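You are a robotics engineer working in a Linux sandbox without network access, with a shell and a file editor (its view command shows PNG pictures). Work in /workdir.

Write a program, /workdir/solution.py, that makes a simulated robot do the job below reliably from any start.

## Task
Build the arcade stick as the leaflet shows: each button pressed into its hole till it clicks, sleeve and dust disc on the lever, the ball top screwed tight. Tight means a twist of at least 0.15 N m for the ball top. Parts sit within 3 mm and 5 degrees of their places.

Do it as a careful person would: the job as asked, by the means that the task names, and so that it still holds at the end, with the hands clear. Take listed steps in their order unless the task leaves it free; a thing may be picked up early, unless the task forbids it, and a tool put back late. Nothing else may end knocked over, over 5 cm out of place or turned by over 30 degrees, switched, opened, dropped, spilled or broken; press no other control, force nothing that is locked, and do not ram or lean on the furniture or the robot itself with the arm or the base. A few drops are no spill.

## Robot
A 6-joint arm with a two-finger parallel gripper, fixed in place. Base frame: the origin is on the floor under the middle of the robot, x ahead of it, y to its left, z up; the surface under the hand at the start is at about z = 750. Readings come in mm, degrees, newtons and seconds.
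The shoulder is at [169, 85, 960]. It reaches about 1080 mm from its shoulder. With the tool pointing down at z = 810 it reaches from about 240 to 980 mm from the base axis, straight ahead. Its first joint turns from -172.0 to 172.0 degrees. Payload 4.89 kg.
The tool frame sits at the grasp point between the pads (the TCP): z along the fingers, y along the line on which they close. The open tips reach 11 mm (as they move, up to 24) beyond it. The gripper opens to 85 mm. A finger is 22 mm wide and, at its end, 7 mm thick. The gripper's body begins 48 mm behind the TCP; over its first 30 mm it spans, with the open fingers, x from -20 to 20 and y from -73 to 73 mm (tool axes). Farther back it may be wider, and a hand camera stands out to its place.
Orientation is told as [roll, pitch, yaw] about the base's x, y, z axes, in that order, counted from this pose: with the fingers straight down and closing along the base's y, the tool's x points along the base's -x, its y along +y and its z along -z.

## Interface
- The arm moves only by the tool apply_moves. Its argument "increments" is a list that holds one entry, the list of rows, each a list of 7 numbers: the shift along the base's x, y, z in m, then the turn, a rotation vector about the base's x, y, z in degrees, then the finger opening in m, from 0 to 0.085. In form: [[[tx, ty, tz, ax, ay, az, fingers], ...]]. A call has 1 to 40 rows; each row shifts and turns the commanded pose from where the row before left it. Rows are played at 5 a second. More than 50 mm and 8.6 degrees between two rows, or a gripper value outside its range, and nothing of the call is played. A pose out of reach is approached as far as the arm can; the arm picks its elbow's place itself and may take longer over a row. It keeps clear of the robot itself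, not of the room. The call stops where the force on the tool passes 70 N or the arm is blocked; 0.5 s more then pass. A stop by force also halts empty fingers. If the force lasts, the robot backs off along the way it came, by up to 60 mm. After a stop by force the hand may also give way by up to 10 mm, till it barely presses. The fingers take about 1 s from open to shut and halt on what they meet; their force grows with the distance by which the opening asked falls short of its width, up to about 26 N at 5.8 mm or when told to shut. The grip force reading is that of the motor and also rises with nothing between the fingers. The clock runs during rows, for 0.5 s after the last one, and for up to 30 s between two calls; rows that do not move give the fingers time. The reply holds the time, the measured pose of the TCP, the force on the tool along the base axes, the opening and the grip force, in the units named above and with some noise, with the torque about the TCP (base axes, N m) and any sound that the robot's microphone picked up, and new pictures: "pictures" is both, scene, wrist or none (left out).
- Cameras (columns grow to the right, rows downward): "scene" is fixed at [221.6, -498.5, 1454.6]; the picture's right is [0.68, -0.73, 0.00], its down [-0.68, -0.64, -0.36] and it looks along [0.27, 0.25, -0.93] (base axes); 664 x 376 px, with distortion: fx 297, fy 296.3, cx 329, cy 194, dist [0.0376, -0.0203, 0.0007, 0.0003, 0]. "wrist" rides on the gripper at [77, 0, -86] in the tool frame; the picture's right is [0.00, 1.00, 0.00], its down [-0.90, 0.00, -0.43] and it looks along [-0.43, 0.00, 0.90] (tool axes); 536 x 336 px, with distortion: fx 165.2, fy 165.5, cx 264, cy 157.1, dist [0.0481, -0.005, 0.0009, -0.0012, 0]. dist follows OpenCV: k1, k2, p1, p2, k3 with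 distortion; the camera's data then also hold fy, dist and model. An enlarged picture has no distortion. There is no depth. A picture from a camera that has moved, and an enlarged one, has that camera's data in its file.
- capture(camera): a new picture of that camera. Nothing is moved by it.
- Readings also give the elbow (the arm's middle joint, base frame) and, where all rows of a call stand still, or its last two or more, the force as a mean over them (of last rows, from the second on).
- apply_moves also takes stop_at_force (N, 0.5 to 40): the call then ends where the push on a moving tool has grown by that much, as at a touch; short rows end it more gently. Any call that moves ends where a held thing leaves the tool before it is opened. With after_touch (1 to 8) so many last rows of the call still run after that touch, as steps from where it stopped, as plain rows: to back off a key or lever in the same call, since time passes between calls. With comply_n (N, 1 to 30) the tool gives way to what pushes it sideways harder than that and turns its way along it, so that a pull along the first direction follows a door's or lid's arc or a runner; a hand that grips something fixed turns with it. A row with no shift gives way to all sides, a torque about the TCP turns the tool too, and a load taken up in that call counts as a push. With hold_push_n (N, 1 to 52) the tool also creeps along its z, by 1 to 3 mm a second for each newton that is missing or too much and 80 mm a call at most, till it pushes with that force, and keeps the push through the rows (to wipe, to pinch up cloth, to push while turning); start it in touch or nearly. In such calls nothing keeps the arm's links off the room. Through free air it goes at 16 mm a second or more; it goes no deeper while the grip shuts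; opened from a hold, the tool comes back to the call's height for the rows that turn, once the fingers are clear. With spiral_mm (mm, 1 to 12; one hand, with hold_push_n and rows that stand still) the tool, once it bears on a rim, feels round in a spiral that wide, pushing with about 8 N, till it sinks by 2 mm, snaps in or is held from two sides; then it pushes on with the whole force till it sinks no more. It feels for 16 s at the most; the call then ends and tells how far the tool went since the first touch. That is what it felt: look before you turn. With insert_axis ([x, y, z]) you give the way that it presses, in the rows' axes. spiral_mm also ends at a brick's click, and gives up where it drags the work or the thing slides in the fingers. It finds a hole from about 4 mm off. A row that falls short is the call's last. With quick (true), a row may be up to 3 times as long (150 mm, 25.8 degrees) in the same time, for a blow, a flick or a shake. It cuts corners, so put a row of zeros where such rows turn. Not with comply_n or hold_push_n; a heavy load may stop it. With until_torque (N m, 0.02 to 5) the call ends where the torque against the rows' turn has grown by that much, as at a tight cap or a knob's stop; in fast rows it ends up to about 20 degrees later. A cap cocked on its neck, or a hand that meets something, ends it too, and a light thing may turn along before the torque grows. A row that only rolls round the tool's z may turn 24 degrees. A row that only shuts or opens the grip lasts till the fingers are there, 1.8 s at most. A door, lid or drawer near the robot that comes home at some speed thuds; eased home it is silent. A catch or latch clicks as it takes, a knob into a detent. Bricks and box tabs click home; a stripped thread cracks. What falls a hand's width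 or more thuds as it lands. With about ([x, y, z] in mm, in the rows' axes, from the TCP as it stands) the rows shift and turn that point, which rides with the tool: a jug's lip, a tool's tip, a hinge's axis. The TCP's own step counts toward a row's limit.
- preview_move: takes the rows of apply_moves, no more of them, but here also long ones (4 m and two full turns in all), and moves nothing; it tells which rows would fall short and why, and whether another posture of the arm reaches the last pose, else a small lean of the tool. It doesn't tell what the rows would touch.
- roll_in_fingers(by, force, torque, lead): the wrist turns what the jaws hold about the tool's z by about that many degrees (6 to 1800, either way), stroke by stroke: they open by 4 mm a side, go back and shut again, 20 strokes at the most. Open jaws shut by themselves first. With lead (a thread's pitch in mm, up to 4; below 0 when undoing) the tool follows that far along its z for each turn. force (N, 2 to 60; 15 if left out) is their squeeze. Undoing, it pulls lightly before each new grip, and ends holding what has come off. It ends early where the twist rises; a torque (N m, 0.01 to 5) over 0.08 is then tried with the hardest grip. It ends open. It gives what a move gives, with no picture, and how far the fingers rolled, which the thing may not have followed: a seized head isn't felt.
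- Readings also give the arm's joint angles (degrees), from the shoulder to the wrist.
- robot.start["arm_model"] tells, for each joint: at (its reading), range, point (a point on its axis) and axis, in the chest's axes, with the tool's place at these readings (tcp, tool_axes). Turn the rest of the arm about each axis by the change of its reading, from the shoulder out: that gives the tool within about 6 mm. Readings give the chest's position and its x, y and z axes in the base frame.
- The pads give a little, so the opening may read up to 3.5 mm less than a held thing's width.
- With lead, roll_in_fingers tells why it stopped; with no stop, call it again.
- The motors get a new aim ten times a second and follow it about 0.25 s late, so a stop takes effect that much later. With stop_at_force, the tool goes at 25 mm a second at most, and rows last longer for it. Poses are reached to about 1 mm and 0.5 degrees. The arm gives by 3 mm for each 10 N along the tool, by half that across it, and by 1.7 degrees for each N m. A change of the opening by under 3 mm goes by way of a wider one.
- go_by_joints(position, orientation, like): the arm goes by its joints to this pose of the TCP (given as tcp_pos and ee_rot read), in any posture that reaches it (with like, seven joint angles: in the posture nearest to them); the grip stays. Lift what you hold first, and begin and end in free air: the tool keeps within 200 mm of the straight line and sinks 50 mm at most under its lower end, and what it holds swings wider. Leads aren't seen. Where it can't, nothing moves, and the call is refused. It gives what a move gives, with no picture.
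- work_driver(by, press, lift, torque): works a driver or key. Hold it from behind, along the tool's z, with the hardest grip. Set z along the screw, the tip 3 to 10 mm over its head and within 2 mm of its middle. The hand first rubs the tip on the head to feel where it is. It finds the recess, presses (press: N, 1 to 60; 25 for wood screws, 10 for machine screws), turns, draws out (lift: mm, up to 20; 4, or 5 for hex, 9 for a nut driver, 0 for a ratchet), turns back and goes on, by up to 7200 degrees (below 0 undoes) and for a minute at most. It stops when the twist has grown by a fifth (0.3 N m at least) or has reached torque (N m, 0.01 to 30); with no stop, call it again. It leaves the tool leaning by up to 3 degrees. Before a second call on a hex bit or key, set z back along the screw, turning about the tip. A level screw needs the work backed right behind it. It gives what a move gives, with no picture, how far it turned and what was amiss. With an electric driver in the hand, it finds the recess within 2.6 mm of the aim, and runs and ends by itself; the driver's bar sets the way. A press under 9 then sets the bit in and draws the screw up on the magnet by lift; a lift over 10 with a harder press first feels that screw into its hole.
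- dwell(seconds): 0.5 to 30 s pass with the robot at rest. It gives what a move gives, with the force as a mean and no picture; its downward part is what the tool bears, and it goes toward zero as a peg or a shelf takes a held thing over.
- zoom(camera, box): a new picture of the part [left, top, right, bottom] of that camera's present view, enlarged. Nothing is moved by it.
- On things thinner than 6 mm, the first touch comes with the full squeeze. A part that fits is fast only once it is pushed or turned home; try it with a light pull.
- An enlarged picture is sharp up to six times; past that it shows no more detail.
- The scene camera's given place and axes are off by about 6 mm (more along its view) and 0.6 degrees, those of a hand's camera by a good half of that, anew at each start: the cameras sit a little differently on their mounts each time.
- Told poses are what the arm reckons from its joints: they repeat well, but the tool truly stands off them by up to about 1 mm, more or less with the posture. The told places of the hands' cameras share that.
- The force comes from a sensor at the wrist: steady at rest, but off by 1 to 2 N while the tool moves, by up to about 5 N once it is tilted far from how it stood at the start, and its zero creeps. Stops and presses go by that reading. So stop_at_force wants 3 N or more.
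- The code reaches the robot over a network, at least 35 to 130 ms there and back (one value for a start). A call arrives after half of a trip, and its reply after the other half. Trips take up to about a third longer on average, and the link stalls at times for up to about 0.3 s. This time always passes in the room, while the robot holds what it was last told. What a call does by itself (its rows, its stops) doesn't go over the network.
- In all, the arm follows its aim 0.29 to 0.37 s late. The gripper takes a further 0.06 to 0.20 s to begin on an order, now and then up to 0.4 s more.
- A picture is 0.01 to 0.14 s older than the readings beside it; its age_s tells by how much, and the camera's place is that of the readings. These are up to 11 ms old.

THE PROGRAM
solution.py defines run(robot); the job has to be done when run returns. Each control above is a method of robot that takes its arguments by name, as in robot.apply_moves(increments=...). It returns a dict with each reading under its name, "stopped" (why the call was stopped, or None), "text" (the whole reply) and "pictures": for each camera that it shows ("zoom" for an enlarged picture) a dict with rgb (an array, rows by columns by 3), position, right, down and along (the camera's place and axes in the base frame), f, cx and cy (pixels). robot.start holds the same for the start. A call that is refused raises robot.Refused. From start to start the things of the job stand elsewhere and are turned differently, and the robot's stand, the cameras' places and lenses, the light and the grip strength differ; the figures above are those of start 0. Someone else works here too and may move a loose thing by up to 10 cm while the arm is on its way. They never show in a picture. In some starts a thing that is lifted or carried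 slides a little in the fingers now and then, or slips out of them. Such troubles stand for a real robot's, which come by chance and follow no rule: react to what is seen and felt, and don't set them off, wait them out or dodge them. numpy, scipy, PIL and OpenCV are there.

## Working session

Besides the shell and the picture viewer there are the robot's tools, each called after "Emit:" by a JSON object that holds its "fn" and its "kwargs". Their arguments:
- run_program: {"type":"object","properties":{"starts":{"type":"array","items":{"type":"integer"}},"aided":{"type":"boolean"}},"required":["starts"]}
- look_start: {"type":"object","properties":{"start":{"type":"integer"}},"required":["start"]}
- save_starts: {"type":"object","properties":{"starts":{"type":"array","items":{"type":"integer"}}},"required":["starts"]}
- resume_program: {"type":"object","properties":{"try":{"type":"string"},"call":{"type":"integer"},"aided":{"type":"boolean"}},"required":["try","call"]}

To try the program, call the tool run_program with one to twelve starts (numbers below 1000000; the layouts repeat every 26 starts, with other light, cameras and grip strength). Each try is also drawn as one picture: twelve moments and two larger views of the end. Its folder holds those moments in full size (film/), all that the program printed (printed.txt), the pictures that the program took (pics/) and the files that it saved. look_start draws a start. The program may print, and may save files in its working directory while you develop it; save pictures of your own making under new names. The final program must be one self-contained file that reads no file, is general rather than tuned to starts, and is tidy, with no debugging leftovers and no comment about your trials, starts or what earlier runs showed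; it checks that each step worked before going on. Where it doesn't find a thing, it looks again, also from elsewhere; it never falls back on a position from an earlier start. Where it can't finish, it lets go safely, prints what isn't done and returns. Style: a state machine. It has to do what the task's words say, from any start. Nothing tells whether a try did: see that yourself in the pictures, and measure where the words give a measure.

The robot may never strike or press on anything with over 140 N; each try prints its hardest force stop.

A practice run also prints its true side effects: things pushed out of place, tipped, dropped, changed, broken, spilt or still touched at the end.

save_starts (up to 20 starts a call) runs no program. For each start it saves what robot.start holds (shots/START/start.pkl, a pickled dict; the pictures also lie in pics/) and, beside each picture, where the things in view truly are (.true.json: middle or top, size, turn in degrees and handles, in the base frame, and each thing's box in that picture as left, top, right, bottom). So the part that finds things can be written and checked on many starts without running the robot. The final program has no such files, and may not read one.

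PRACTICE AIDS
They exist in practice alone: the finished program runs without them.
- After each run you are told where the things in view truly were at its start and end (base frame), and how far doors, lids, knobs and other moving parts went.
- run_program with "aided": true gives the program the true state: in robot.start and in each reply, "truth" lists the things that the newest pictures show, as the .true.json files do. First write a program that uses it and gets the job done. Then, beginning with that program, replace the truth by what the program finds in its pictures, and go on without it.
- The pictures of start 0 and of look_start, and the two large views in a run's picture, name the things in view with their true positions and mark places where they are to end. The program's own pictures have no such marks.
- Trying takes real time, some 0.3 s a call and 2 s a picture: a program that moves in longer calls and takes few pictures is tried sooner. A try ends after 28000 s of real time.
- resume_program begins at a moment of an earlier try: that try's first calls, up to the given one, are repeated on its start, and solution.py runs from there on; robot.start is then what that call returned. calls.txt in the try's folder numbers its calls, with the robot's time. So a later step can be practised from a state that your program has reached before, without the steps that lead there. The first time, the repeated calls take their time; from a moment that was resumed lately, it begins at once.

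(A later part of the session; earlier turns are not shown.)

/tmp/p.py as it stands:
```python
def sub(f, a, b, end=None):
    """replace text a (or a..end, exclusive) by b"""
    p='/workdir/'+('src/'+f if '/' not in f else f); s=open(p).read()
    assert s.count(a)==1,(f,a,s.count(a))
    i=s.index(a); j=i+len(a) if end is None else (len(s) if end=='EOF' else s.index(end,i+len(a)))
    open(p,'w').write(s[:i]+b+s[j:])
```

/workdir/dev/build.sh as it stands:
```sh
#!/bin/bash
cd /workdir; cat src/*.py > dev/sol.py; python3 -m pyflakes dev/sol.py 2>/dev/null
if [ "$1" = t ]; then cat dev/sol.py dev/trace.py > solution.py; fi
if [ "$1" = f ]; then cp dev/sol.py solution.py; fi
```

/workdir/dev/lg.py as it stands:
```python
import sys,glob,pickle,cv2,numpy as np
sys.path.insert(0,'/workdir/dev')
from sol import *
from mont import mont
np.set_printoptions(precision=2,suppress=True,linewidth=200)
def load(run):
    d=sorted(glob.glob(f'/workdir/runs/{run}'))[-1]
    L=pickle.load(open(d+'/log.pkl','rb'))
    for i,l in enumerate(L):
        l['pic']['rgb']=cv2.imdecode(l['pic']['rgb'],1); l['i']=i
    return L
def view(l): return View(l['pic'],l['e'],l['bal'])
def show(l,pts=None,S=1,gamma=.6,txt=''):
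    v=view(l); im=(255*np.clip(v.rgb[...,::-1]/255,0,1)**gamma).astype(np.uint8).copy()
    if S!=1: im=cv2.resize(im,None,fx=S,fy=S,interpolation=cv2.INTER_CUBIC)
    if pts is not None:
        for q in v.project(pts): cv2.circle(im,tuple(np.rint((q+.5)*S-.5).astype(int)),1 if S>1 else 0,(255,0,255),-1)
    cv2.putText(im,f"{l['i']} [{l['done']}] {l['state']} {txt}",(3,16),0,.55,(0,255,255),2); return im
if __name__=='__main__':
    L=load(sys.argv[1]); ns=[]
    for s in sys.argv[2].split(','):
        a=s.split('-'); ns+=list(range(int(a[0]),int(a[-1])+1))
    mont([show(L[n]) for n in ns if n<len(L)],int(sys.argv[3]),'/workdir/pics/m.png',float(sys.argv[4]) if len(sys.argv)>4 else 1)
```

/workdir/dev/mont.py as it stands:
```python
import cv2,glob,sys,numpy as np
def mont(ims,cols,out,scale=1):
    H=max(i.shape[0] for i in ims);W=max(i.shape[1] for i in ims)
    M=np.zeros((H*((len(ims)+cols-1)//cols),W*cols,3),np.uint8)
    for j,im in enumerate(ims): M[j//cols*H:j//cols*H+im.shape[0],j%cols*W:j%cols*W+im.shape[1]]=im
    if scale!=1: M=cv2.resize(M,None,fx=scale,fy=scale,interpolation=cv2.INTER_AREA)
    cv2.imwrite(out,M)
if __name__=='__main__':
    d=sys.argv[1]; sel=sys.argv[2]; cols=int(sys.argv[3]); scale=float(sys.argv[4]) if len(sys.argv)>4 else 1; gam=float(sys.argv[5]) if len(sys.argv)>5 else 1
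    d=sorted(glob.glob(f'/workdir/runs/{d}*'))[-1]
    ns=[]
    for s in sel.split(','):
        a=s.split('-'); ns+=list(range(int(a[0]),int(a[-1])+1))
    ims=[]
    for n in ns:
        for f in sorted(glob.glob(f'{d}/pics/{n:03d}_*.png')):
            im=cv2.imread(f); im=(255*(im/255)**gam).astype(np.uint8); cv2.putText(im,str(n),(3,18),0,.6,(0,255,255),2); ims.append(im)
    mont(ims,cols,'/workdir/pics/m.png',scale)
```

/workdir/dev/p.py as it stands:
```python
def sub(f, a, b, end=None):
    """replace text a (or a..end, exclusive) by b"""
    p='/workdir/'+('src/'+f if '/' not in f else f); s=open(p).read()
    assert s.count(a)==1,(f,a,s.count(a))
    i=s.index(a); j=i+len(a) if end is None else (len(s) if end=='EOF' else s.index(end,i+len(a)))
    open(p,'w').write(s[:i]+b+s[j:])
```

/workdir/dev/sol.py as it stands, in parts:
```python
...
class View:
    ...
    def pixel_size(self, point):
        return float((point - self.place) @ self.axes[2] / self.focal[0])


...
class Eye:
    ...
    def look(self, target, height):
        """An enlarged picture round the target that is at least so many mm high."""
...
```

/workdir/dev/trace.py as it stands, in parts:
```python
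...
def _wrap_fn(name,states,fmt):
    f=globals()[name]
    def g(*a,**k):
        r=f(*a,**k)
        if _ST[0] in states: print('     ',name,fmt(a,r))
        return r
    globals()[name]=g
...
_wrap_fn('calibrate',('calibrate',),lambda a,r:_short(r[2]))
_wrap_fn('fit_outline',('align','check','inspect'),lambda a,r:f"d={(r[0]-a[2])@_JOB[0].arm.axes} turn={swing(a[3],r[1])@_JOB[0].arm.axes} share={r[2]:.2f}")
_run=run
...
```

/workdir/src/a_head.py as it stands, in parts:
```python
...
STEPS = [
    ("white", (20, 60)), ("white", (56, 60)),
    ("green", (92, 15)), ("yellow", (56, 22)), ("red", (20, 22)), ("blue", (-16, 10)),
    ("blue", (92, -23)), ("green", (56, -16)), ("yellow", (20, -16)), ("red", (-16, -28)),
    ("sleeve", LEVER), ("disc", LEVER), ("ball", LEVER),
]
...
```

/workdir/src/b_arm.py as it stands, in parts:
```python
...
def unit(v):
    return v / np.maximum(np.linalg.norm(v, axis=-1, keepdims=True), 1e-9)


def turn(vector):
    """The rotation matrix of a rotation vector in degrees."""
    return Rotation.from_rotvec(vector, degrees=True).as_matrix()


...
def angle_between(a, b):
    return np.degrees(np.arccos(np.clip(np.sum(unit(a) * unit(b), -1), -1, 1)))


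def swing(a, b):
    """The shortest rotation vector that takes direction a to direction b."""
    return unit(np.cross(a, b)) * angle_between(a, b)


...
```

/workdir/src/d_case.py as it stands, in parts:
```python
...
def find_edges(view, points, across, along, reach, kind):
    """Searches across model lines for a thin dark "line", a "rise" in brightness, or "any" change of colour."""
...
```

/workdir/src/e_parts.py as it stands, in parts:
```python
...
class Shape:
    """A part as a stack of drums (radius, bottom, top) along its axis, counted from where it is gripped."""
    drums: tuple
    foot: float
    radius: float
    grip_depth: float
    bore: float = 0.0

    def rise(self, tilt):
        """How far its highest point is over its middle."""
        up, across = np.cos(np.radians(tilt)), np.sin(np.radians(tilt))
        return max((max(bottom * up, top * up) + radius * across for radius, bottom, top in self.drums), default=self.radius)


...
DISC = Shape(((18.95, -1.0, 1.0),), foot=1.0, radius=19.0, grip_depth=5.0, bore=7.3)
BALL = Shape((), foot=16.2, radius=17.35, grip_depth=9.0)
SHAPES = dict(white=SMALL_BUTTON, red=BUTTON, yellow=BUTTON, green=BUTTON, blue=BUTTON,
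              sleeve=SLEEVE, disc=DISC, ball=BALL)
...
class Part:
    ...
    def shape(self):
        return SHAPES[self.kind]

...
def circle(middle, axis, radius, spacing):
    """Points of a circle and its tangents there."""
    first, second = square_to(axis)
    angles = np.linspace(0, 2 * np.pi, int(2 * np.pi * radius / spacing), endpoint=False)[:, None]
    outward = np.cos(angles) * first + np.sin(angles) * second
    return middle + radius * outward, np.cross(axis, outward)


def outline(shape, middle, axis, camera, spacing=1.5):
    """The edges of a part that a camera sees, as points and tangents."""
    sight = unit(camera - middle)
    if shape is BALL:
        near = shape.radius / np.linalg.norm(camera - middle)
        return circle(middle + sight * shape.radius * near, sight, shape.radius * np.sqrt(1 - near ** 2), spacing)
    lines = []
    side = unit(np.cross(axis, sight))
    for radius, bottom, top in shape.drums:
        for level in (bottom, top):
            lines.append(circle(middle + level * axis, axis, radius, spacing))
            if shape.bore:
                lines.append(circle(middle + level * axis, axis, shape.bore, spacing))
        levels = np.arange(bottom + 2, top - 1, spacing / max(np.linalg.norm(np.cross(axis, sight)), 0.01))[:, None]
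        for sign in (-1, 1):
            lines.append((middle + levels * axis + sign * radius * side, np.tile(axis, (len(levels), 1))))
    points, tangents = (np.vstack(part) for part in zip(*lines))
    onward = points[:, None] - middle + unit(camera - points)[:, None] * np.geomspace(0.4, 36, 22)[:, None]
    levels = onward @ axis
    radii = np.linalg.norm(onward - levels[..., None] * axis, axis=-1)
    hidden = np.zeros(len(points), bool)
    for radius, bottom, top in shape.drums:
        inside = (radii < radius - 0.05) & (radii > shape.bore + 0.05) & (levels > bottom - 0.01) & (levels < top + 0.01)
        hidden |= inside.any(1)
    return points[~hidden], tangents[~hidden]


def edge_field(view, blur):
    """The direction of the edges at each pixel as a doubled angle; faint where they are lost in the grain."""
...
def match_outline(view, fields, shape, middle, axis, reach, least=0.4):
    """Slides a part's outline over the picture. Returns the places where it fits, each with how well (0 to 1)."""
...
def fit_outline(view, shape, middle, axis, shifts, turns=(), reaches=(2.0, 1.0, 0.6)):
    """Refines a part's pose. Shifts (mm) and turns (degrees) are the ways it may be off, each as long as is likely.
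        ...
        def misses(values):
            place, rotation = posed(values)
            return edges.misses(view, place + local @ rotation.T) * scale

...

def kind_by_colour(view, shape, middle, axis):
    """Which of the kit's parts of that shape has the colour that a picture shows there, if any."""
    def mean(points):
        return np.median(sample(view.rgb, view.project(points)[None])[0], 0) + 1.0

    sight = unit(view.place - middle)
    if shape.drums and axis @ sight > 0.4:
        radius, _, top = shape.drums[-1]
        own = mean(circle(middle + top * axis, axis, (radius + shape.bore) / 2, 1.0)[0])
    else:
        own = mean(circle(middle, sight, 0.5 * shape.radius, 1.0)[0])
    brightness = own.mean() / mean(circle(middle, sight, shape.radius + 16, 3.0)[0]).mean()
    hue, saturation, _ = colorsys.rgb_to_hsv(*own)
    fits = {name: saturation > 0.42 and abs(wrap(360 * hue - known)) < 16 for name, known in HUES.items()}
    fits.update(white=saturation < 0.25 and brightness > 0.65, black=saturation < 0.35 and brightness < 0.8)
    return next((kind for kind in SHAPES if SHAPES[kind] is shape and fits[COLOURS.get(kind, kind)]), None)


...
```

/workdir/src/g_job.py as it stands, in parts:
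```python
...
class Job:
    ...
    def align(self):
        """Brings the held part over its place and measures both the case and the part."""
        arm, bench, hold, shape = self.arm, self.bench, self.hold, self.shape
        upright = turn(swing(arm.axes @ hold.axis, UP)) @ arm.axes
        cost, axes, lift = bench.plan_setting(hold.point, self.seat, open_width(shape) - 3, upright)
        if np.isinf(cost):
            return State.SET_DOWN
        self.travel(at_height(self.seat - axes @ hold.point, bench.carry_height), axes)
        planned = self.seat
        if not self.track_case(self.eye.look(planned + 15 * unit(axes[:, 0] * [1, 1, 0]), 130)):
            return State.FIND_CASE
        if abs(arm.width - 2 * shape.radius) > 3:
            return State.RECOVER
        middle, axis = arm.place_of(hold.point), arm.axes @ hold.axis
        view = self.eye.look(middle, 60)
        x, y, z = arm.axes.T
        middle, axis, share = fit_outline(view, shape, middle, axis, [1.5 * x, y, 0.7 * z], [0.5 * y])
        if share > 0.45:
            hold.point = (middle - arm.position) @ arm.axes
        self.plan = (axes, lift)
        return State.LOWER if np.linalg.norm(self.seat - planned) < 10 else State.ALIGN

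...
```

View /workdir/pics/m.png

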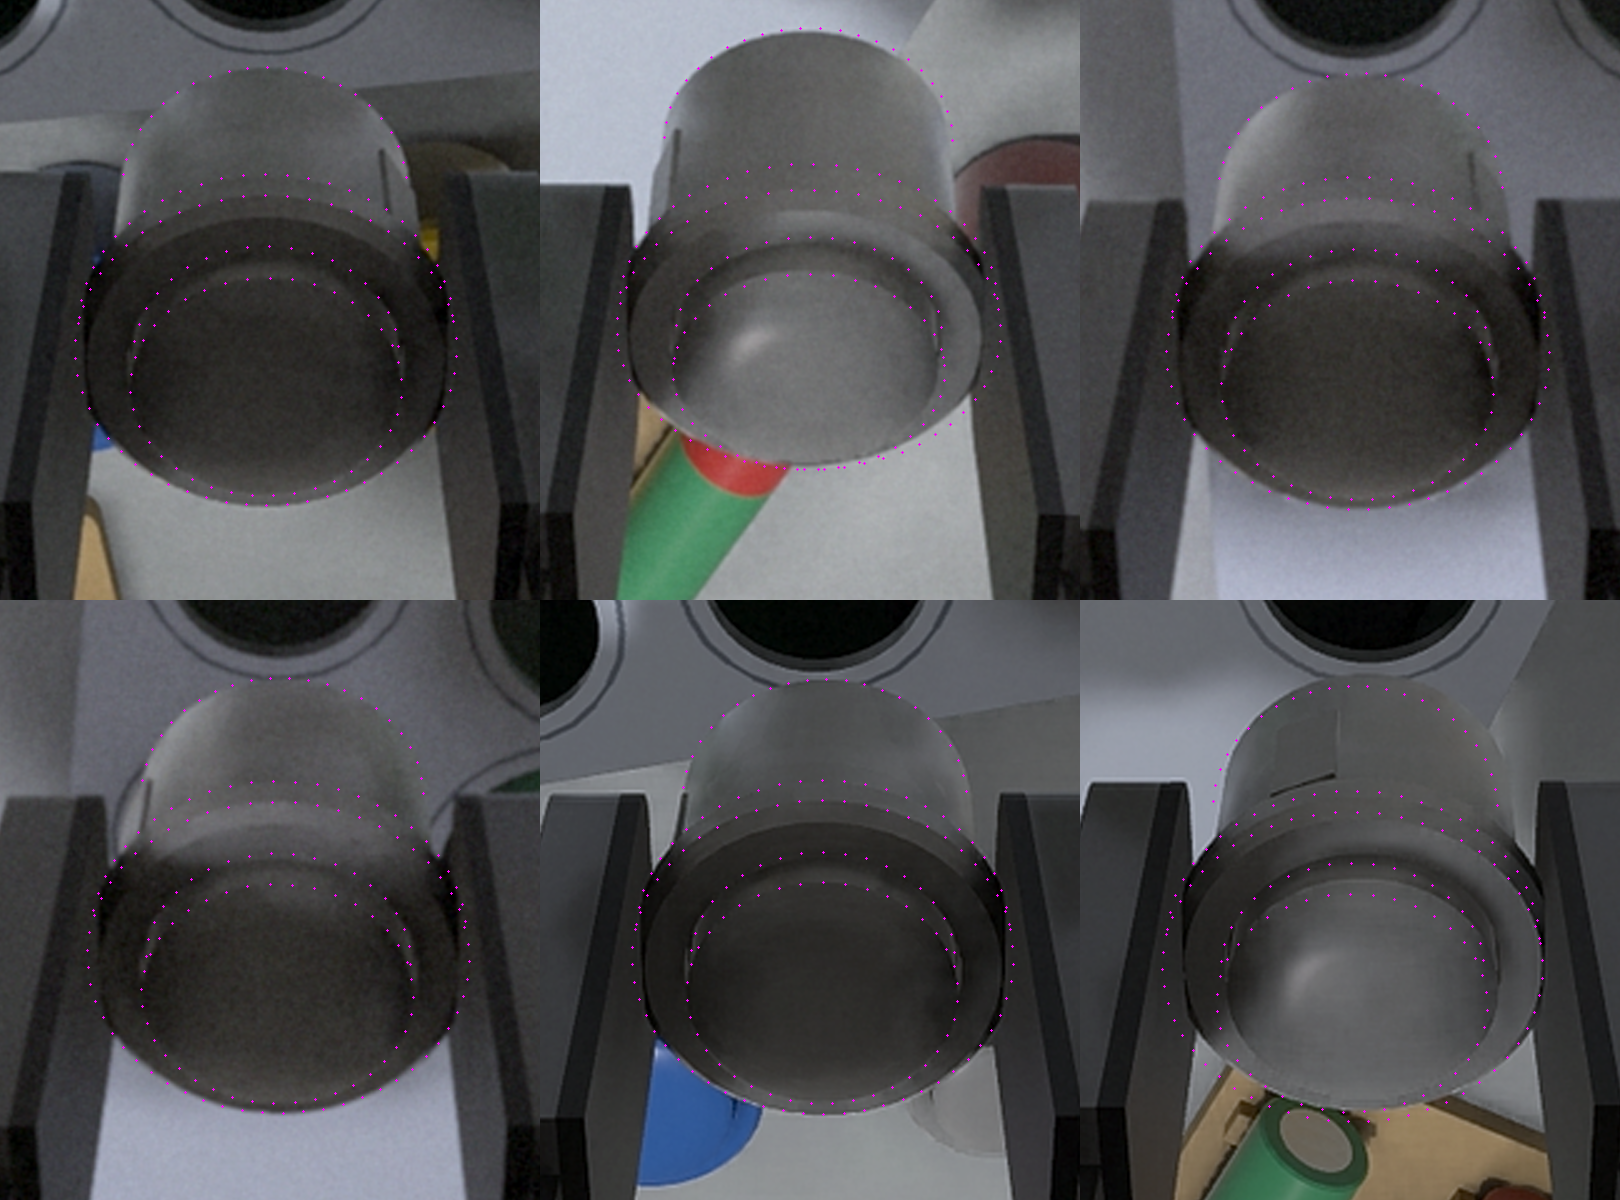

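```bash
cd /workdir && python3 - <<'EOF'
import json,glob
d=json.load(open(glob.glob('shots/0/pics/*scene*.true.json')[0]))
for t in d['things']: print({k:v for k,v in t.items() if k!='box'})
EOF
grep -A1 -h "^\[[012]\] grasp" runs/010_start*/printed.txt | grep hold
cat > /tmp/k.py <<'EOF'
import sys; sys.path.insert(0,'/workdir/dev')
from lg import *
ims=[]
L=load('010_start14')
for a,l in zip(L,L[1:]):
    if l['state']=='align' and a['state']=='align' and a['n']==l['n']-1 and l['done'] in (1,2,):
        ims.append(show(l,None,4,.7)[100:1100,620:1520])
mont(ims[:2],2,'/workdir/pics/m.png')
EOF
python3 /tmp/k.py
```

```text
{'name': 'arcade stick case', 'centre': [525.0, -362.0, 792.0], 'size': [240.0, 160.0, 84.0], 'yaw': -135.0, 'tilt': 0, 'foot_top_z': [750.0, 834.0]}
{'name': 'lever sleeve', 'centre': [635.0, -190.0, 762.0], 'size': [14.0, 14.0, 25.0], 'yaw': -47.0, 'tilt': 0, 'foot_top_z': [750.0, 775.0]}
{'name': 'dust disc', 'centre': [585.0, -584.0, 764.0], 'size': [38.0, 38.0, 2.0], 'yaw': -133.0, 'tilt': 0, 'foot_top_z': [763.0, 765.0]}
{'name': 'blue arcade button', 'centre': [578.0, -493.0, 766.0], 'size': [33.0, 33.0, 31.0], 'yaw': -132.0, 'tilt': 0, 'foot_top_z': [750.0, 782.0]}
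{'name': 'red arcade button', 'centre': [733.0, -212.0, 766.0], 'size': [33.0, 33.0, 31.0], 'yaw': -69.0, 'tilt': 0, 'foot_top_z': [750.0, 781.0]}
{'name': 'yellow arcade button', 'centre': [820.0, -287.0, 766.0], 'size': [33.0, 33.0, 31.0], 'yaw': 83.0, 'tilt': 0, 'foot_top_z': [750.0, 782.0]}
{'name': 'green arcade button', 'centre': [769.0, -384.0, 766.0], 'size': [33.0, 33.0, 31.0], 'yaw': 109.0, 'tilt': 0, 'foot_top_z': [750.0, 781.0]}
{'name': 'red arcade button', 'centre': [532.0, -540.0, 766.0], 'size': [33.0, 33.0, 31.0], 'yaw': 19.0, 'tilt': 0, 'foot_top_z': [750.0, 782.0]}
{'name': 'yellow arcade button', 'centre': [615.0, -458.0, 766.0], 'size': [33.0, 33.0, 31.0], 'yaw': 50.0, 'tilt': 0, 'foot_top_z': [750.0, 782.0]}
{'name': 'green arcade button', 'centre': [729.0, -476.0, 766.0], 'size': [33.0, 33.0, 31.0], 'yaw': -42.0, 'tilt': 0, 'foot_top_z': [750.0, 781.0]}
{'name': 'blue arcade button', 'centre': [714.0, -347.0, 766.0], 'size': [33.0, 33.0, 31.0], 'yaw': 13.0, 'tilt': 0, 'foot_top_z': [750.0, 781.0]}
{'name': 'small white button', 'centre': [664.0, -393.0, 764.0], 'size': [27.0, 27.0, 28.0], 'yaw': 78.0, 'tilt': 0, 'foot_top_z': [750.0, 778.0]}
{'name': 'small white button', 'centre': [669.0, -542.0, 764.0], 'size': [27.0, 27.0, 28.0], 'yaw': -159.0, 'tilt': 0, 'foot_top_z': [750.0, 779.0]}
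{'name': 'ball top', 'centre': [547.0, -626.0, 772.0], 'size': [35.0, 35.0, 33.0], 'yaw': -133.0, 'tilt': 0, 'foot_top_z': [755.0, 788.0]}
{'name': 'thumb nut', 'centre': [356.0, -457.0, 756.0], 'size': [17.0, 17.0, 12.0], 'yaw': -135.0, 'tilt': 0, 'foot_top_z': [750.0, 762.0]}
{'name': 'thumb nut', 'centre': [392.0, -492.0, 756.0], 'size': [17.0, 17.0, 12.0], 'yaw': -135.0, 'tilt': 0, 'foot_top_z': [750.0, 762.0]}
    hold [-0.11 -0.   16.01] [ 0.  0. -1.] w 26.8 [yaw-42lean-0, [-0.    0.   16.38]]
    hold [ 0.94  0.   16.  ] [-0.14  0.   -0.99] w 26.4 [yaw-48lean8, [ 1.32  0.   16.67]]
    hold [ 1.42  0.   14.92] [-0.14  0.   -0.99] w 32.9 [yaw-36lean8, [ 1.32  0.   15.33]]
    hold [ 0.04  0.   16.21] [ 0. -0. -1.] w 27.2 [yaw24lean-0, [-0.    0.   16.38]]
    hold [-1.03  0.   16.46] [-0. -0. -1.] w 26.4 [yaw48lean-0, [-0.    0.   16.38]]
    hold [ 1.31  0.   15.2 ] [-0.14 -0.   -0.99] w 32.8 [yaw84lean8, [ 1.32  0.   15.33]]
    hold [ 0.27 -0.   16.08] [-0.  0. -1.] w 27.1 [yaw30lean-0, [-0.    0.   16.38]]
    hold [-0.15 -0.   16.37] [ 0. -0. -1.] w 26.9 [yaw18lean-0, [-0.    0.   16.38]]
    hold [ 0.71 -0.   14.4 ] [ 0.01 -0.   -1.  ] w 32.9 [yaw24lean-0, [-0.  0. 15.]]
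```

View /workdir/pics/m.png

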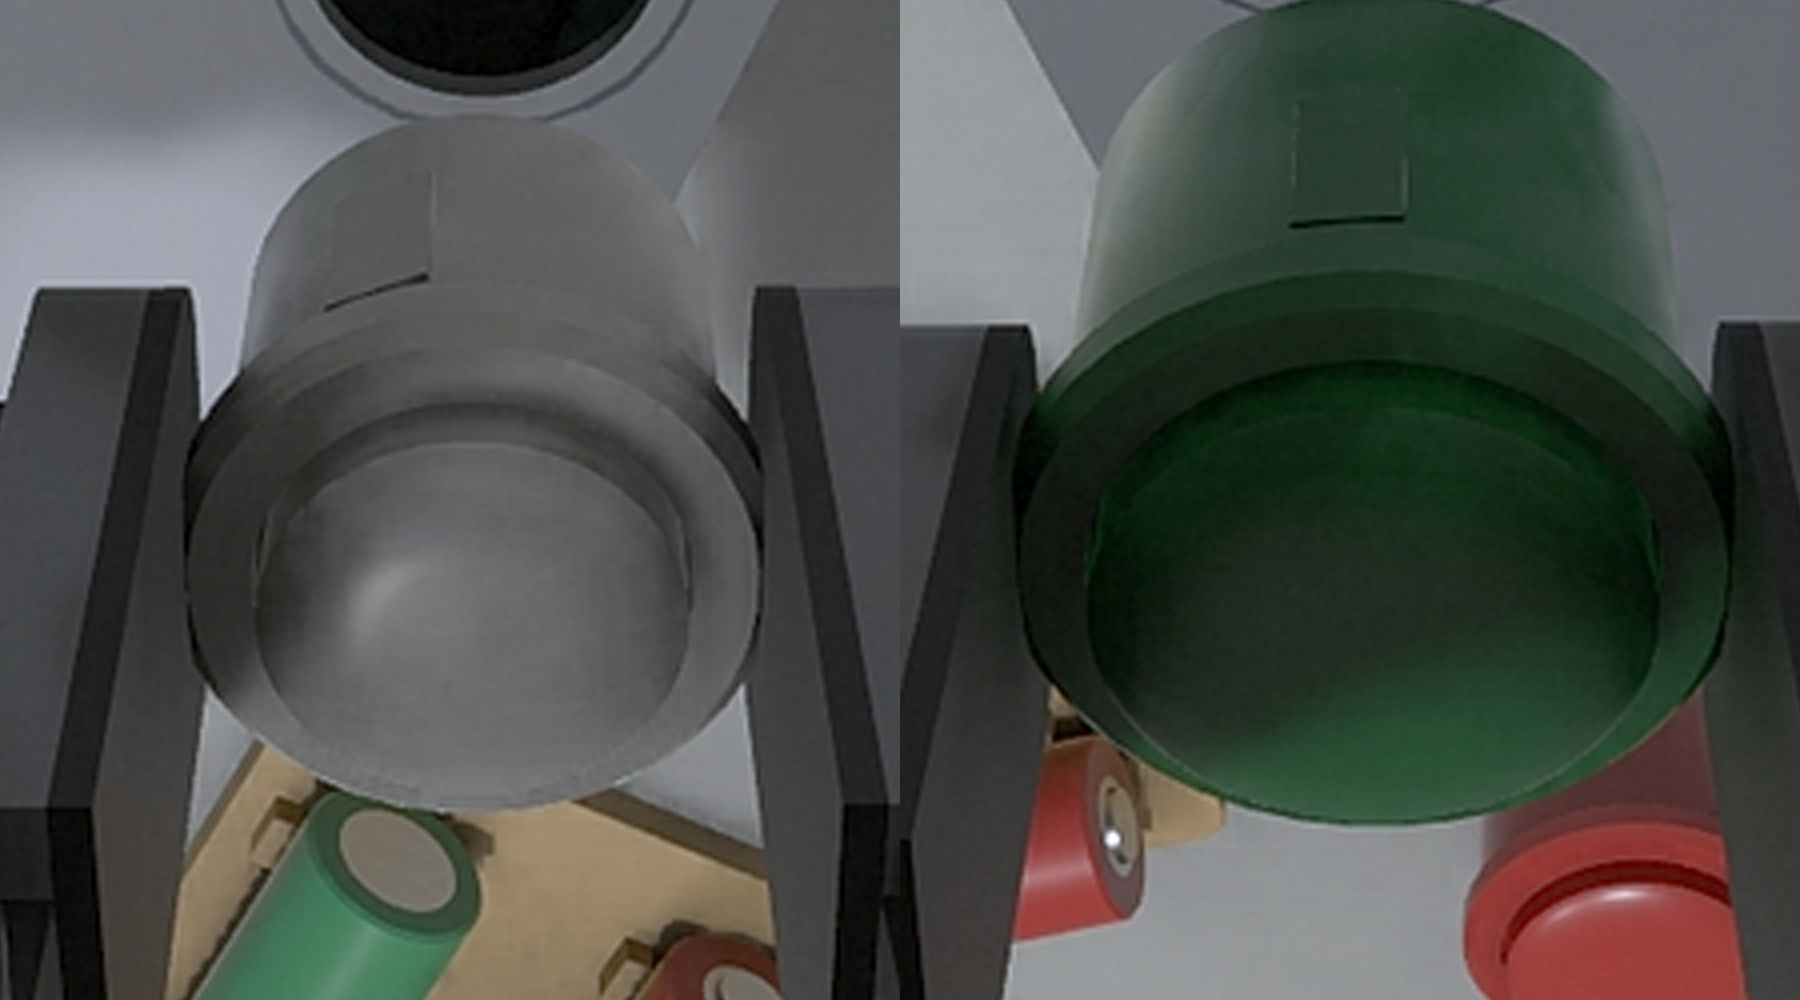

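```bash
cd /workdir && cat > /tmp/q.py <<'EOF'
import sys; sys.path.insert(0,'/workdir/dev')
from p import sub
E='e_parts.py'
sub(E,'    """A part as a stack of drums','''    """A round part. Its profile lists (radius, level) from bottom to top; levels count from where it is gripped."""
    profile: tuple
    foot: float
    radius: float
    grip_depth: float
    bore: float = 0.0

    def rise(self, tilt):
        """How far its highest point is over its middle."""
        up, across = np.cos(np.radians(tilt)), np.sin(np.radians(tilt))
        return max((level * up + radius * across for radius, level in self.profile), default=self.radius)


BUTTON = Shape(((14.6, -23.7), (14.6, -1.7), (16.5, -1.7), (16.5, 0.5), (15.3, 1.7), (12.4, 1.7), (12.4, 4.7)),
               foot=25.7, radius=16.5, grip_depth=8.0)
SMALL_BUTTON = Shape(((11.6, -20.6), (11.6, -1.7), (13.5, -1.7), (13.5, 0.5), (12.3, 1.7), (9.4, 1.7), (9.4, 4.7)),
                     foot=22.7, radius=13.5, grip_depth=7.0)
SLEEVE = Shape(((6.75, -12.5), (6.75, 12.1)), foot=12.5, radius=6.75, grip_depth=5.0, bore=4.7)
DISC = Shape(((18.95, -1.0), (18.95, 1.0)), foot=1.0, radius=19.0, grip_depth=5.0, bore=7.3)
''','BALL = Shape')
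sub(E,'    lines = []\n    side =','''    lines = [circle(middle + level * axis, axis, radius, spacing) for radius, level in shape.profile]
    if shape.bore:
        lines += [circle(middle + level * axis, axis, shape.bore, spacing) for _, level in shape.profile]
    side = np.cross(axis, sight)
    for (radius, bottom), (_, top) in zip(shape.profile, shape.profile[1:]):
        levels = np.arange(bottom + 2, top - 1, spacing / max(np.linalg.norm(side), 0.01))[:, None]
        for sign in (-1, 1):
            lines.append((middle + levels * axis + sign * radius * unit(side), np.tile(axis, (len(levels), 1))))
    points, tangents = (np.vstack(part) for part in zip(*lines))
    onward = points[:, None] - middle + unit(camera - points)[:, None] * np.geomspace(0.4, 36, 22)[:, None]
    levels = onward @ axis
    radii = np.linalg.norm(onward - levels[..., None] * axis, axis=-1)
    widest = np.interp(levels, *np.transpose(shape.profile)[::-1], left=0, right=0)
    hidden = np.any((radii < widest - 0.05) & (radii > shape.bore + 0.05), 1)
''','    return points[~hidden]')
sub(E,'''    if shape.drums and axis @ sight > 0.4:
        radius, _, top = shape.drums[-1]
''','''    if shape.profile and axis @ sight > 0.4:
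        radius, top = shape.profile[-1]
''')
EOF
python3 /tmp/q.py; dev/build.sh
cat > /tmp/k.py <<'EOF'
import sys; sys.path.insert(0,'/workdir/dev')
from lg import *
import dataclasses
data={0:[],1:[]}
for r in('010_start0','010_start5','010_start14'):
    L=load(r); seen=set()
    for a,l in zip(L,L[1:]):
        if l['state']=='align' and a['state']=='align' and a['n']==l['n']-1 and l['done'] not in seen and l['done']<10:
            seen.add(l['done']); data[int(l['done']>1)].append(l)
ims=[]
for k,sh in ((0,SMALL_BUTTON),(1,BUTTON)):
    # per-ring residual statistics: radial and axial corrections
    for it in range(3):
        A={i:[] for i in range(7)}; ds=[]
        for l in data[k]:
            v=view(l); x,y,z=l['R'].T
            m0,a0=l['p']+l['R']@l['hold'][0],l['R']@l['hold'][1]
            m,ax,s=fit_outline(v,sh,m0,a0,[1.5*x,y,.5*z],[.5*y]); ds.append(np.r_[(m-m0)@l['R'],s])
            P,T=outline(sh,m,ax,v.place,.7); e=find_edges(v,P,P-m,T,.7,'any'); sc=v.pixel_size(m)
            lv=(P-m)@ax; rad=P-m-lv[:,None]*ax; rr=np.linalg.norm(rad,axis=1); u=rad/rr[:,None]
            f=lambda Q:e.misses(v,Q)*sc
            r0=f(P); J=np.c_[(f(P+.01*u)-r0)/.01,(f(P+.01*ax)-r0)/.01]
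            for i,(R,Z) in enumerate(sh.profile):
                w=((abs(rr-R)<.01)&(abs(lv-Z)<.01)); A[i].append((np.c_[J,r0][w[e.found]],w.sum()))
        prof=[]
        print('offsets',np.mean(ds,0),np.std(ds,0))
        for i,(R,Z) in enumerate(sh.profile):
            a=np.vstack([x[0] for x in A[i]]); n=sum(x[1] for x in A[i])
            if len(a)<10: prof.append((R,Z)); print(i,'few'); continue
            d=least_squares(lambda d:np.r_[a[:,:2]@d+a[:,2],d*.3],[0,0],loss='cauchy',f_scale=.15).x
            res=a[:,:2]@d+a[:,2]
            print(i,(R,Z),d,len(a),n,'inl',np.mean(abs(res)<.2).round(2)); prof.append((round(R+d[0],2),round(Z+d[1],2)))
        break
    l=data[k][-1]; ims.append(show(l,outline(sh,m,ax,v.place,1.)[0],4,.6)[50:1100,620:1520])
mont(ims,2,'/workdir/pics/m.png')
EOF
python3 /tmp/k.py
```

```text
offsets [ 0.27  0.04 -0.01  0.67] [0.46 0.55 0.12 0.09]
0 (11.6, -20.6) [-0.01 -0.1 ] 284 303 inl 0.64
1 few
2 (13.5, -1.7) [-0.15 -0.35] 309 344 inl 0.69
3 (13.5, 0.5) [-0.06  0.14] 664 712 inl 0.6
4 (12.3, 1.7) [0.23 0.21] 621 648 inl 0.73
5 (9.4, 1.7) [ 0.17 -0.06] 235 249 inl 0.55
6 (9.4, 4.7) [-0.05 -0.3 ] 492 504 inl 0.64
offsets [ 0.27  0.26 -0.08  0.78] [0.57 0.6  0.06 0.04]
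0 (14.6, -23.7) [0.07 0.04] 1477 1485 inl 0.87
1 few
2 (16.5, -1.7) [-0.04 -0.11] 1599 1648 inl 0.83
3 (16.5, 0.5) [-0.02  0.24] 3225 3244 inl 0.72
4 (15.3, 1.7) [0.24 0.25] 3016 3046 inl 0.86
5 (12.4, 1.7) [0.25 0.1 ] 1283 1286 inl 0.84
6 (12.4, 4.7) [ 0.03 -0.16] 2656 2664 inl 0.68
```

View /workdir/pics/m.png

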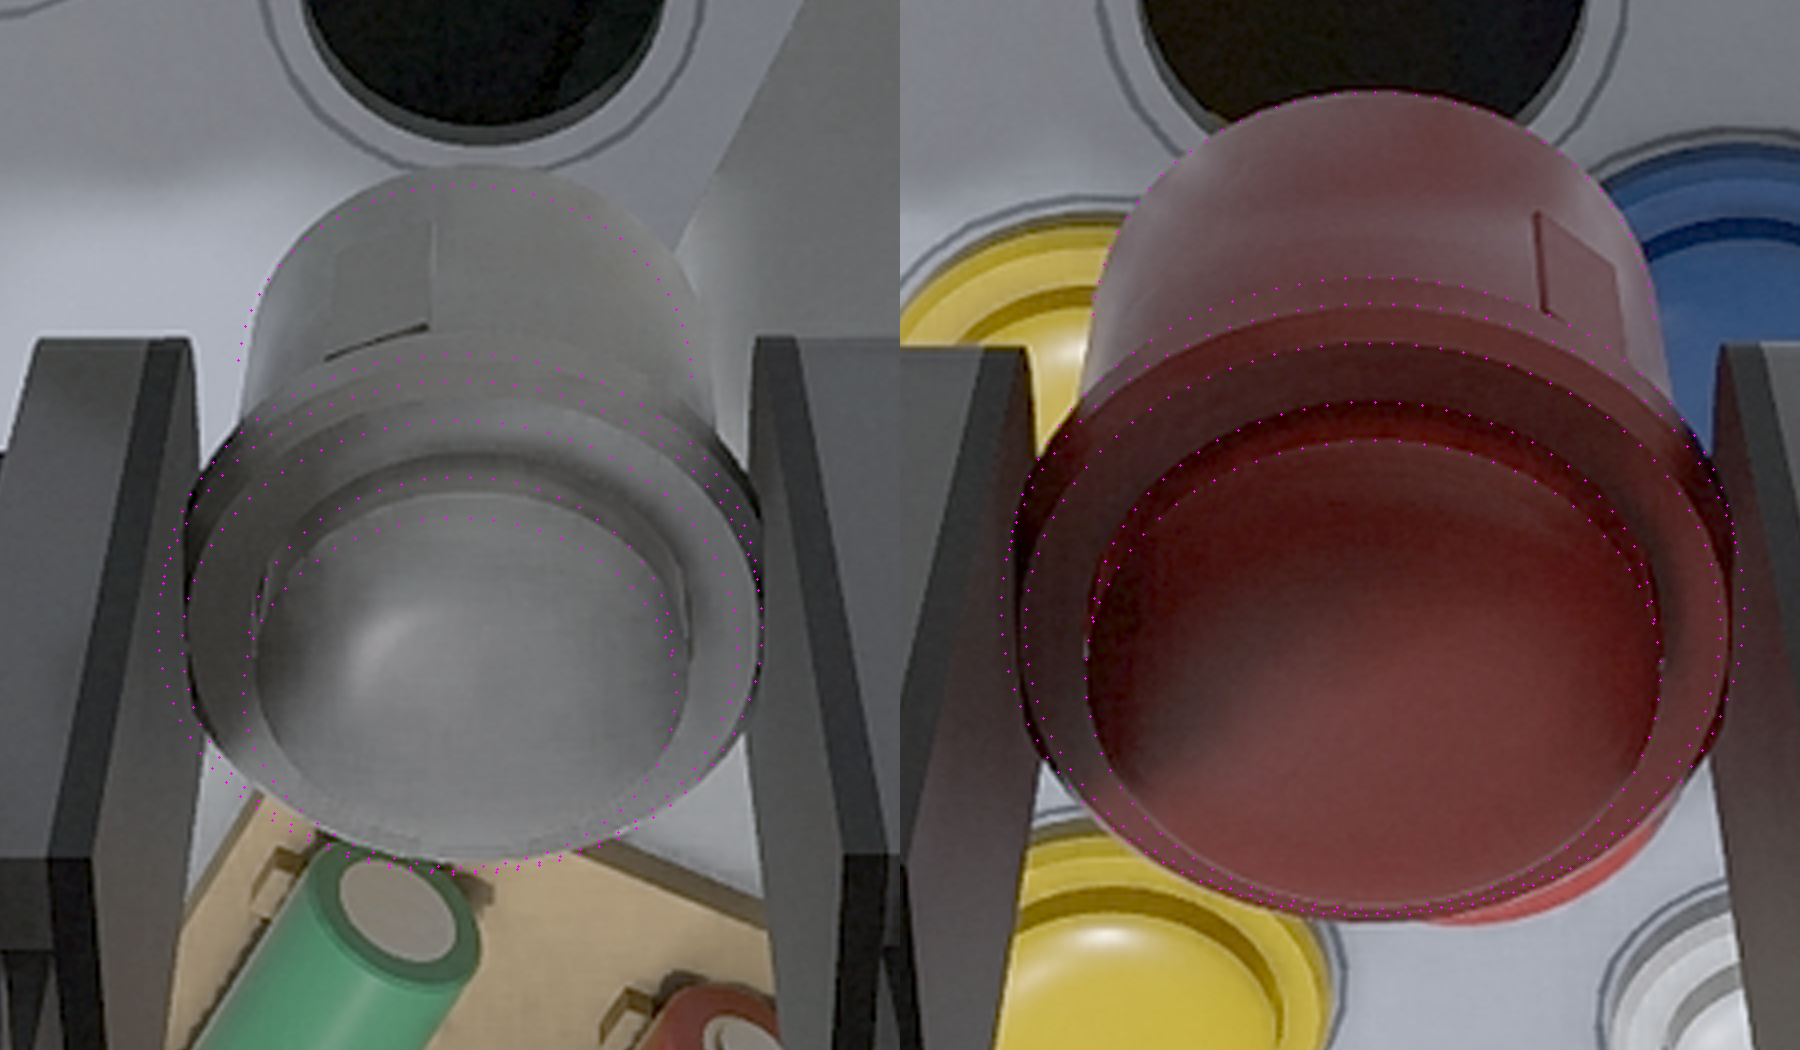

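```bash
cd /workdir && cat > /tmp/q.py <<'EOF'
import sys; sys.path.insert(0,'/workdir/dev')
from p import sub
E='e_parts.py'
sub(E,'BUTTON = Shape(((14.6,','''BUTTON = Shape(((14.65, -23.7), (14.65, -1.7), (16.5, -1.7), (16.5, 0.8), (15.5, 1.9), (12.6, 1.9), (12.4, 4.55)),
               foot=25.7, radius=16.5, grip_depth=8.0)
SMALL_BUTTON = Shape(((11.65, -20.7), (11.65, -1.7), (13.5, -1.7), (13.5, 0.8), (12.5, 1.9), (9.6, 1.9), (9.4, 4.55)),
                     foot=22.7, radius=13.5, grip_depth=7.0)
''','SLEEVE = Shape')
sub(E,'def kind_by_colour(','''def find_held(view, shape, middle, axis, tool_axes):
    """Measures a held part that may have slid or swung between the fingers: its middle, axis and share confirmed."""
    x, y, z = tool_axes.T
    fields = edge_field(view, 1.0)
    guesses = [(score - abs(angle) / 250, place, turn(angle * y) @ axis)
               for angle in ((0,) if shape is BALL else range(-24, 25, 3))
               for score, place in match_outline(view, fields, shape, middle, turn(angle * y) @ axis, 8.0, 0.2)]
    if not guesses:
        return middle, axis, 0.0
    _, place, swung = max(guesses, key=lambda guess: guess[0])
    play = 1 + 5 * (np.linalg.norm(place - middle) > 2 or angle_between(swung, axis) > 1)
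    return fit_outline(view, shape, place, swung, [1.5 * play * x, y, 0.7 * play * z], [0.5 * play * y], (0.7, 0.6, 0.5))


def kind_by_colour(''')
EOF
python3 /tmp/q.py; dev/build.sh
cat > /tmp/j.py <<'EOF'
import sys,time; sys.path.insert(0,'/workdir/dev')
from lg import *
for r in('010_start0','010_start5','010_start14'):
    L=load(r); seen=set()
    for a,l in zip(L,L[1:]):
        if l['state']=='align' and a['state']=='align' and a['n']==l['n']-1 and l['done'] not in seen:
            seen.add(l['done']); sh=SHAPES[STEPS[l['done']][0]]; v=view(l); x,y,z=l['R'].T
            m0,a0=l['p']+l['R']@l['hold'][0],l['R']@l['hold'][1]
            t=time.time(); m,ax,s=find_held(v,sh,m0,a0,l['R']); t=time.time()-t
            m2,ax2,s2=find_held(v,sh,m0-4*z,turn(7*y)@a0,l['R'])
            m3,ax3,s3=find_held(v,sh,m0-3*x,a0,l['R'])
            print(r[4:],l['done'],(m-m0)@l['R'],(swing(a0,ax)@y).round(1),round(s,2),'|',(m2-m0)@l['R'],(swing(a0,ax2)@y).round(1),round(s2,2),'|',(m3-m0)@l['R'],(swing(a0,ax3)@y).round(1),round(s3,2))
print(t)
EOF
python3 /tmp/j.py
```

```text
start0 0 [-0.27 -0.83 -0.06] -0.0 0.86 | [ 0.93 -0.94 -1.67] 0.9 0.73 | [-0.18 -0.83 -0.2 ] -0.2 0.84
start0 1 [ 1.31 -0.72  0.08] 0.0 0.67 | [ 4.46 -0.08 -3.72] 1.8 0.57 | [-0.12 -0.6   2.14] -0.9 0.8
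start0 2 [-0.04 -0.58 -0.04] -0.1 0.87 | [ 1.95 -0.34 -2.62] 1.4 0.72 | [-0.18 -0.59  0.13] -0.8 0.89
start0 3 [ 0.89 -0.27 -0.31] -0.1 0.91 | [ 1.59 -0.29 -1.31] 0.2 0.88 | [ 1.16 -0.28 -0.72] -0.4 0.91
start0 4 [ 0.05 -0.55  0.01] -0.0 0.89 | [ 1.64 -0.61 -2.05] 1.8 0.8 | [ 0.04 -0.55  0.03] -0.1 0.89
start0 5 [-0.31 -0.81 -0.  ] -0.1 0.88 | [ 0.81 -0.76 -1.45] 1.1 0.8 | [-0.38 -0.81  0.1 ] -0.2 0.88
start0 6 [-0.21 -0.68 -0.  ] -0.0 0.9 | [ 0.3  -0.68 -0.69] 0.5 0.84 | [-0.23 -0.7   0.02] -0.1 0.9
start0 7 [ 0.42 -0.23 -0.16] -0.0 0.91 | [ 1.34 -0.23 -1.38] 0.7 0.84 | [ 0.54 -0.24 -0.34] -0.3 0.89
start0 8 [-0.04 -0.51  0.22] 0.0 0.89 | [ 2.88 -1.01 -3.45] 2.3 0.73 | [-0.45 -0.49  0.81] -0.1 0.89
start0 9 [-0.43 -0.82 -0.01] -0.2 0.89 | [ 2.31 -1.21 -3.64] 1.3 0.71 | [-0.49 -0.82 -0.02] -1.2 0.9
start0 10 [-0.07 -0.56  0.03] 0.0 0.74 | [ 1.96 -0.05 -2.69] -1.2 0.71 | [-0.66 -0.49  0.84] 0.7 0.68
start0 11 [ 0.17 -0.96 -0.31] -0.1 0.9 | [ 0.98 -0.98 -1.46] 0.6 0.92 | [ 0.05 -0.97 -0.17] -0.9 0.89
start5 0 [0.32 0.64 0.12] 0.0 0.82 | [ 1.6   0.63 -2.84] 7.9 0.66 | [0.04 0.65 0.51] -0.0 0.81
start5 1 [-0.27  0.41 -0.07] -0.0 0.84 | [ 1.38  0.33 -2.23] 1.4 0.76 | [-0.22  0.42 -0.14] -0.2 0.83
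start5 2 [-0.49  0.74 -0.09] 0.0 0.9 | [ 1.31  0.52 -2.54] 1.7 0.77 | [-0.35  0.74 -0.3 ] 0.1 0.9
start5 3 [ 0.4   0.59 -0.18] -0.1 0.86 | [ 1.51  0.47 -1.72] 0.8 0.8 | [ 0.52  0.59 -0.38] -0.5 0.86
start5 4 [0.65 0.87 0.03] -0.0 0.85 | [ 2.25  0.9  -2.04] 1.7 0.77 | [0.49 0.84 0.26] -0.5 0.86
start5 5 [ 0.08  0.59 -0.14] -0.1 0.88 | [ 2.11  0.94 -2.82] 1.4 0.73 | [ 0.11  0.59 -0.21] -0.6 0.88
start5 6 [-0.81  0.75  0.03] -0.1 0.9 | [ 1.03  0.97 -2.39] 1.4 0.73 | [-0.67  0.75 -0.19] -0.2 0.89
start5 7 [ 1.13 -0.13 -0.47] 0.1 0.84 | [ 4.36 -0.17 -4.35] 1.7 0.57 | [ 1.84 -0.23 -1.38] 0.9 0.79
start5 8 [ 0.89  0.79 -0.18] -0.0 0.88 | [ 3.41  1.06 -3.42] 2.1 0.7 | [0.68 0.79 0.12] -0.2 0.88
start5 9 [-1.13  0.39  0.59] -0.0 0.85 | [ 1.96  0.83 -3.83] 1.6 0.66 | [-0.44  0.4  -0.49] 0.2 0.9
start5 10 [-0.29  0.51 -0.08] 0.0 0.72 | [ 1.24  0.49 -2.24] -0.7 0.81 | [ 0.24  0.52 -0.77] 0.1 0.76
start5 11 [-0.37  0.67 -0.13] -0.1 0.9 | [ 0.31  0.71 -1.12] 0.7 0.92 | [-0.64  0.67  0.22] -0.8 0.9
start5 12 [-1.59  0.76  0.05] -0.0 0.94 | [ 3.52  1.05 -4.78] 7.0 0.61 | [-1.6   0.76  0.06] 0.0 0.94
start14 0 [ 0.36  0.73 -0.09] -0.0 0.83 | [ 1.31  0.67 -1.45] 0.7 0.78 | [ 0.52  0.72 -0.34] -0.1 0.83
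start14 1 [ 1.68  0.58 -0.12] -0.1 0.85 | [ 3.62  0.98 -2.34] -2.3 0.62 | [ 1.7   0.57 -0.19] -0.9 0.84
start14 2 [ 1.8   0.96 -0.03] -0.3 0.9 | [ 3.2   1.08 -1.97] 1.1 0.78 | [1.73 0.96 0.05] -0.6 0.9
start14 3 [-0.04  0.81 -0.07] -0.1 0.93 | [ 1.36  0.86 -2.68] -1.1 0.74 | [-0.09  0.81 -0.01] -0.5 0.93
start14 4 [0.43 0.51 0.05] -0.1 0.88 | [ 0.58  0.5  -0.17] -0.0 0.88 | [0.28 0.51 0.26] -0.5 0.88
start14 5 [ 0.69  0.44 -0.05] -0.1 0.91 | [ 0.96  0.43 -0.43] 0.0 0.92 | [0.62 0.43 0.03] -0.5 0.9
start14 6 [ 0.39  0.94 -0.11] -0.1 0.88 | [ 1.36  0.88 -1.48] 0.8 0.83 | [ 0.36  0.93 -0.1 ] -0.5 0.88
start14 7 [ 1.41  0.64 -0.45] -0.1 0.92 | [ 2.36  0.67 -2.45] -1.3 0.79 | [ 1.34  0.64 -0.42] -0.6 0.92
start14 8 [ 0.31  1.32 -0.03] -0.1 0.91 | [ 1.14  1.39 -1.13] 0.8 0.81 | [ 0.29  1.33 -0.01] -0.2 0.9
start14 9 [ 0.8   0.65 -0.19] -0.1 0.89 | [ 2.24  0.69 -2.86] -1.0 0.78 | [ 0.97  0.65 -0.47] -0.4 0.91
start14 10 [-0.22  1.46  0.05] -0.0 0.7 | [ 0.82  1.1  -1.49] -1.0 0.74 | [-0.52  1.12  0.49] 0.2 0.79
0.07833528518676758
```

```bash
cd /workdir && cat > /tmp/q.py <<'EOF'
import sys; sys.path.insert(0,'/workdir/dev')
from p import sub
E='e_parts.py'
sub(E,'    guesses = [(score - abs(angle)','''    guesses = []
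    for angle in (0,) if shape is BALL else range(-24, 25, 3):
        for sunk in (0.0, 2.5, 5.0):
            swung = turn(angle * y) @ axis
            guesses += [(score - abs(angle) / 250 - sunk / 100, place, swung)
                        for score, place in match_outline(view, fields, shape, middle + sunk * z, swung, 8.0, 0.2)]
''','    if not guesses:')
G='g_job.py'
sub(G,'''        view = self.eye.look(middle, 60)
''','''        middle, axis, share = find_held(self.eye.look(middle, 60), shape, middle, axis, arm.axes)
''','        if share > 0.45:\n            hold.point')
T='dev/trace.py'
sub(T,"_wrap_fn('fit_outline',('align','check','inspect')","_wrap_fn('find_held',('align',),lambda a,r:f\"d={(r[0]-a[2])@_JOB[0].arm.axes} turn={swing(a[3],r[1])@_JOB[0].arm.axes[:,1]:.1f} share={r[2]:.2f}\")\n_wrap_fn('fit_outline',('check','inspect')")
EOF
python3 /tmp/q.py; dev/build.sh t; python3 /tmp/j.py | awk 'NR%4==0'
```

```text
start0 3 [ 0.89 -0.27 -0.31] -0.1 0.91 | [ 1.25 -0.26 -0.85] -0.3 0.91 | [ 1.16 -0.28 -0.72] -0.4 0.91
start0 7 [ 0.42 -0.23 -0.16] -0.0 0.91 | [ 0.69 -0.23 -0.55] 0.0 0.89 | [ 0.54 -0.24 -0.34] -0.3 0.89
start0 11 [ 0.17 -0.96 -0.31] -0.1 0.9 | [ 0.68 -0.96 -1.04] 0.2 0.91 | [ 0.05 -0.97 -0.17] -0.9 0.89
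start5 3 [ 0.4   0.59 -0.18] -0.1 0.86 | [ 0.62  0.59 -0.52] -0.3 0.86 | [ 0.52  0.59 -0.38] -0.5 0.86
start5 7 [ 1.13 -0.13 -0.47] 0.1 0.84 | [ 1.76 -0.14 -1.23] 1.0 0.8 | [ 1.84 -0.23 -1.38] 0.9 0.79
start5 11 [-0.37  0.67 -0.13] -0.1 0.9 | [ 0.06  0.68 -0.76] 0.4 0.93 | [-0.64  0.67  0.22] -0.8 0.9
start14 2 [ 1.8   0.96 -0.03] -0.3 0.9 | [ 1.83  0.96 -0.1 ] -0.5 0.91 | [1.73 0.96 0.05] -0.6 0.9
start14 6 [ 0.39  0.94 -0.11] -0.1 0.88 | [ 0.52  0.94 -0.32] -0.1 0.89 | [ 0.36  0.93 -0.1 ] -0.5 0.88
start14 10 [-0.22  1.46  0.05] -0.0 0.7 | [ 0.04  1.04 -0.37] -0.7 0.77 | [-0.52  1.12  0.49] 0.2 0.79
```

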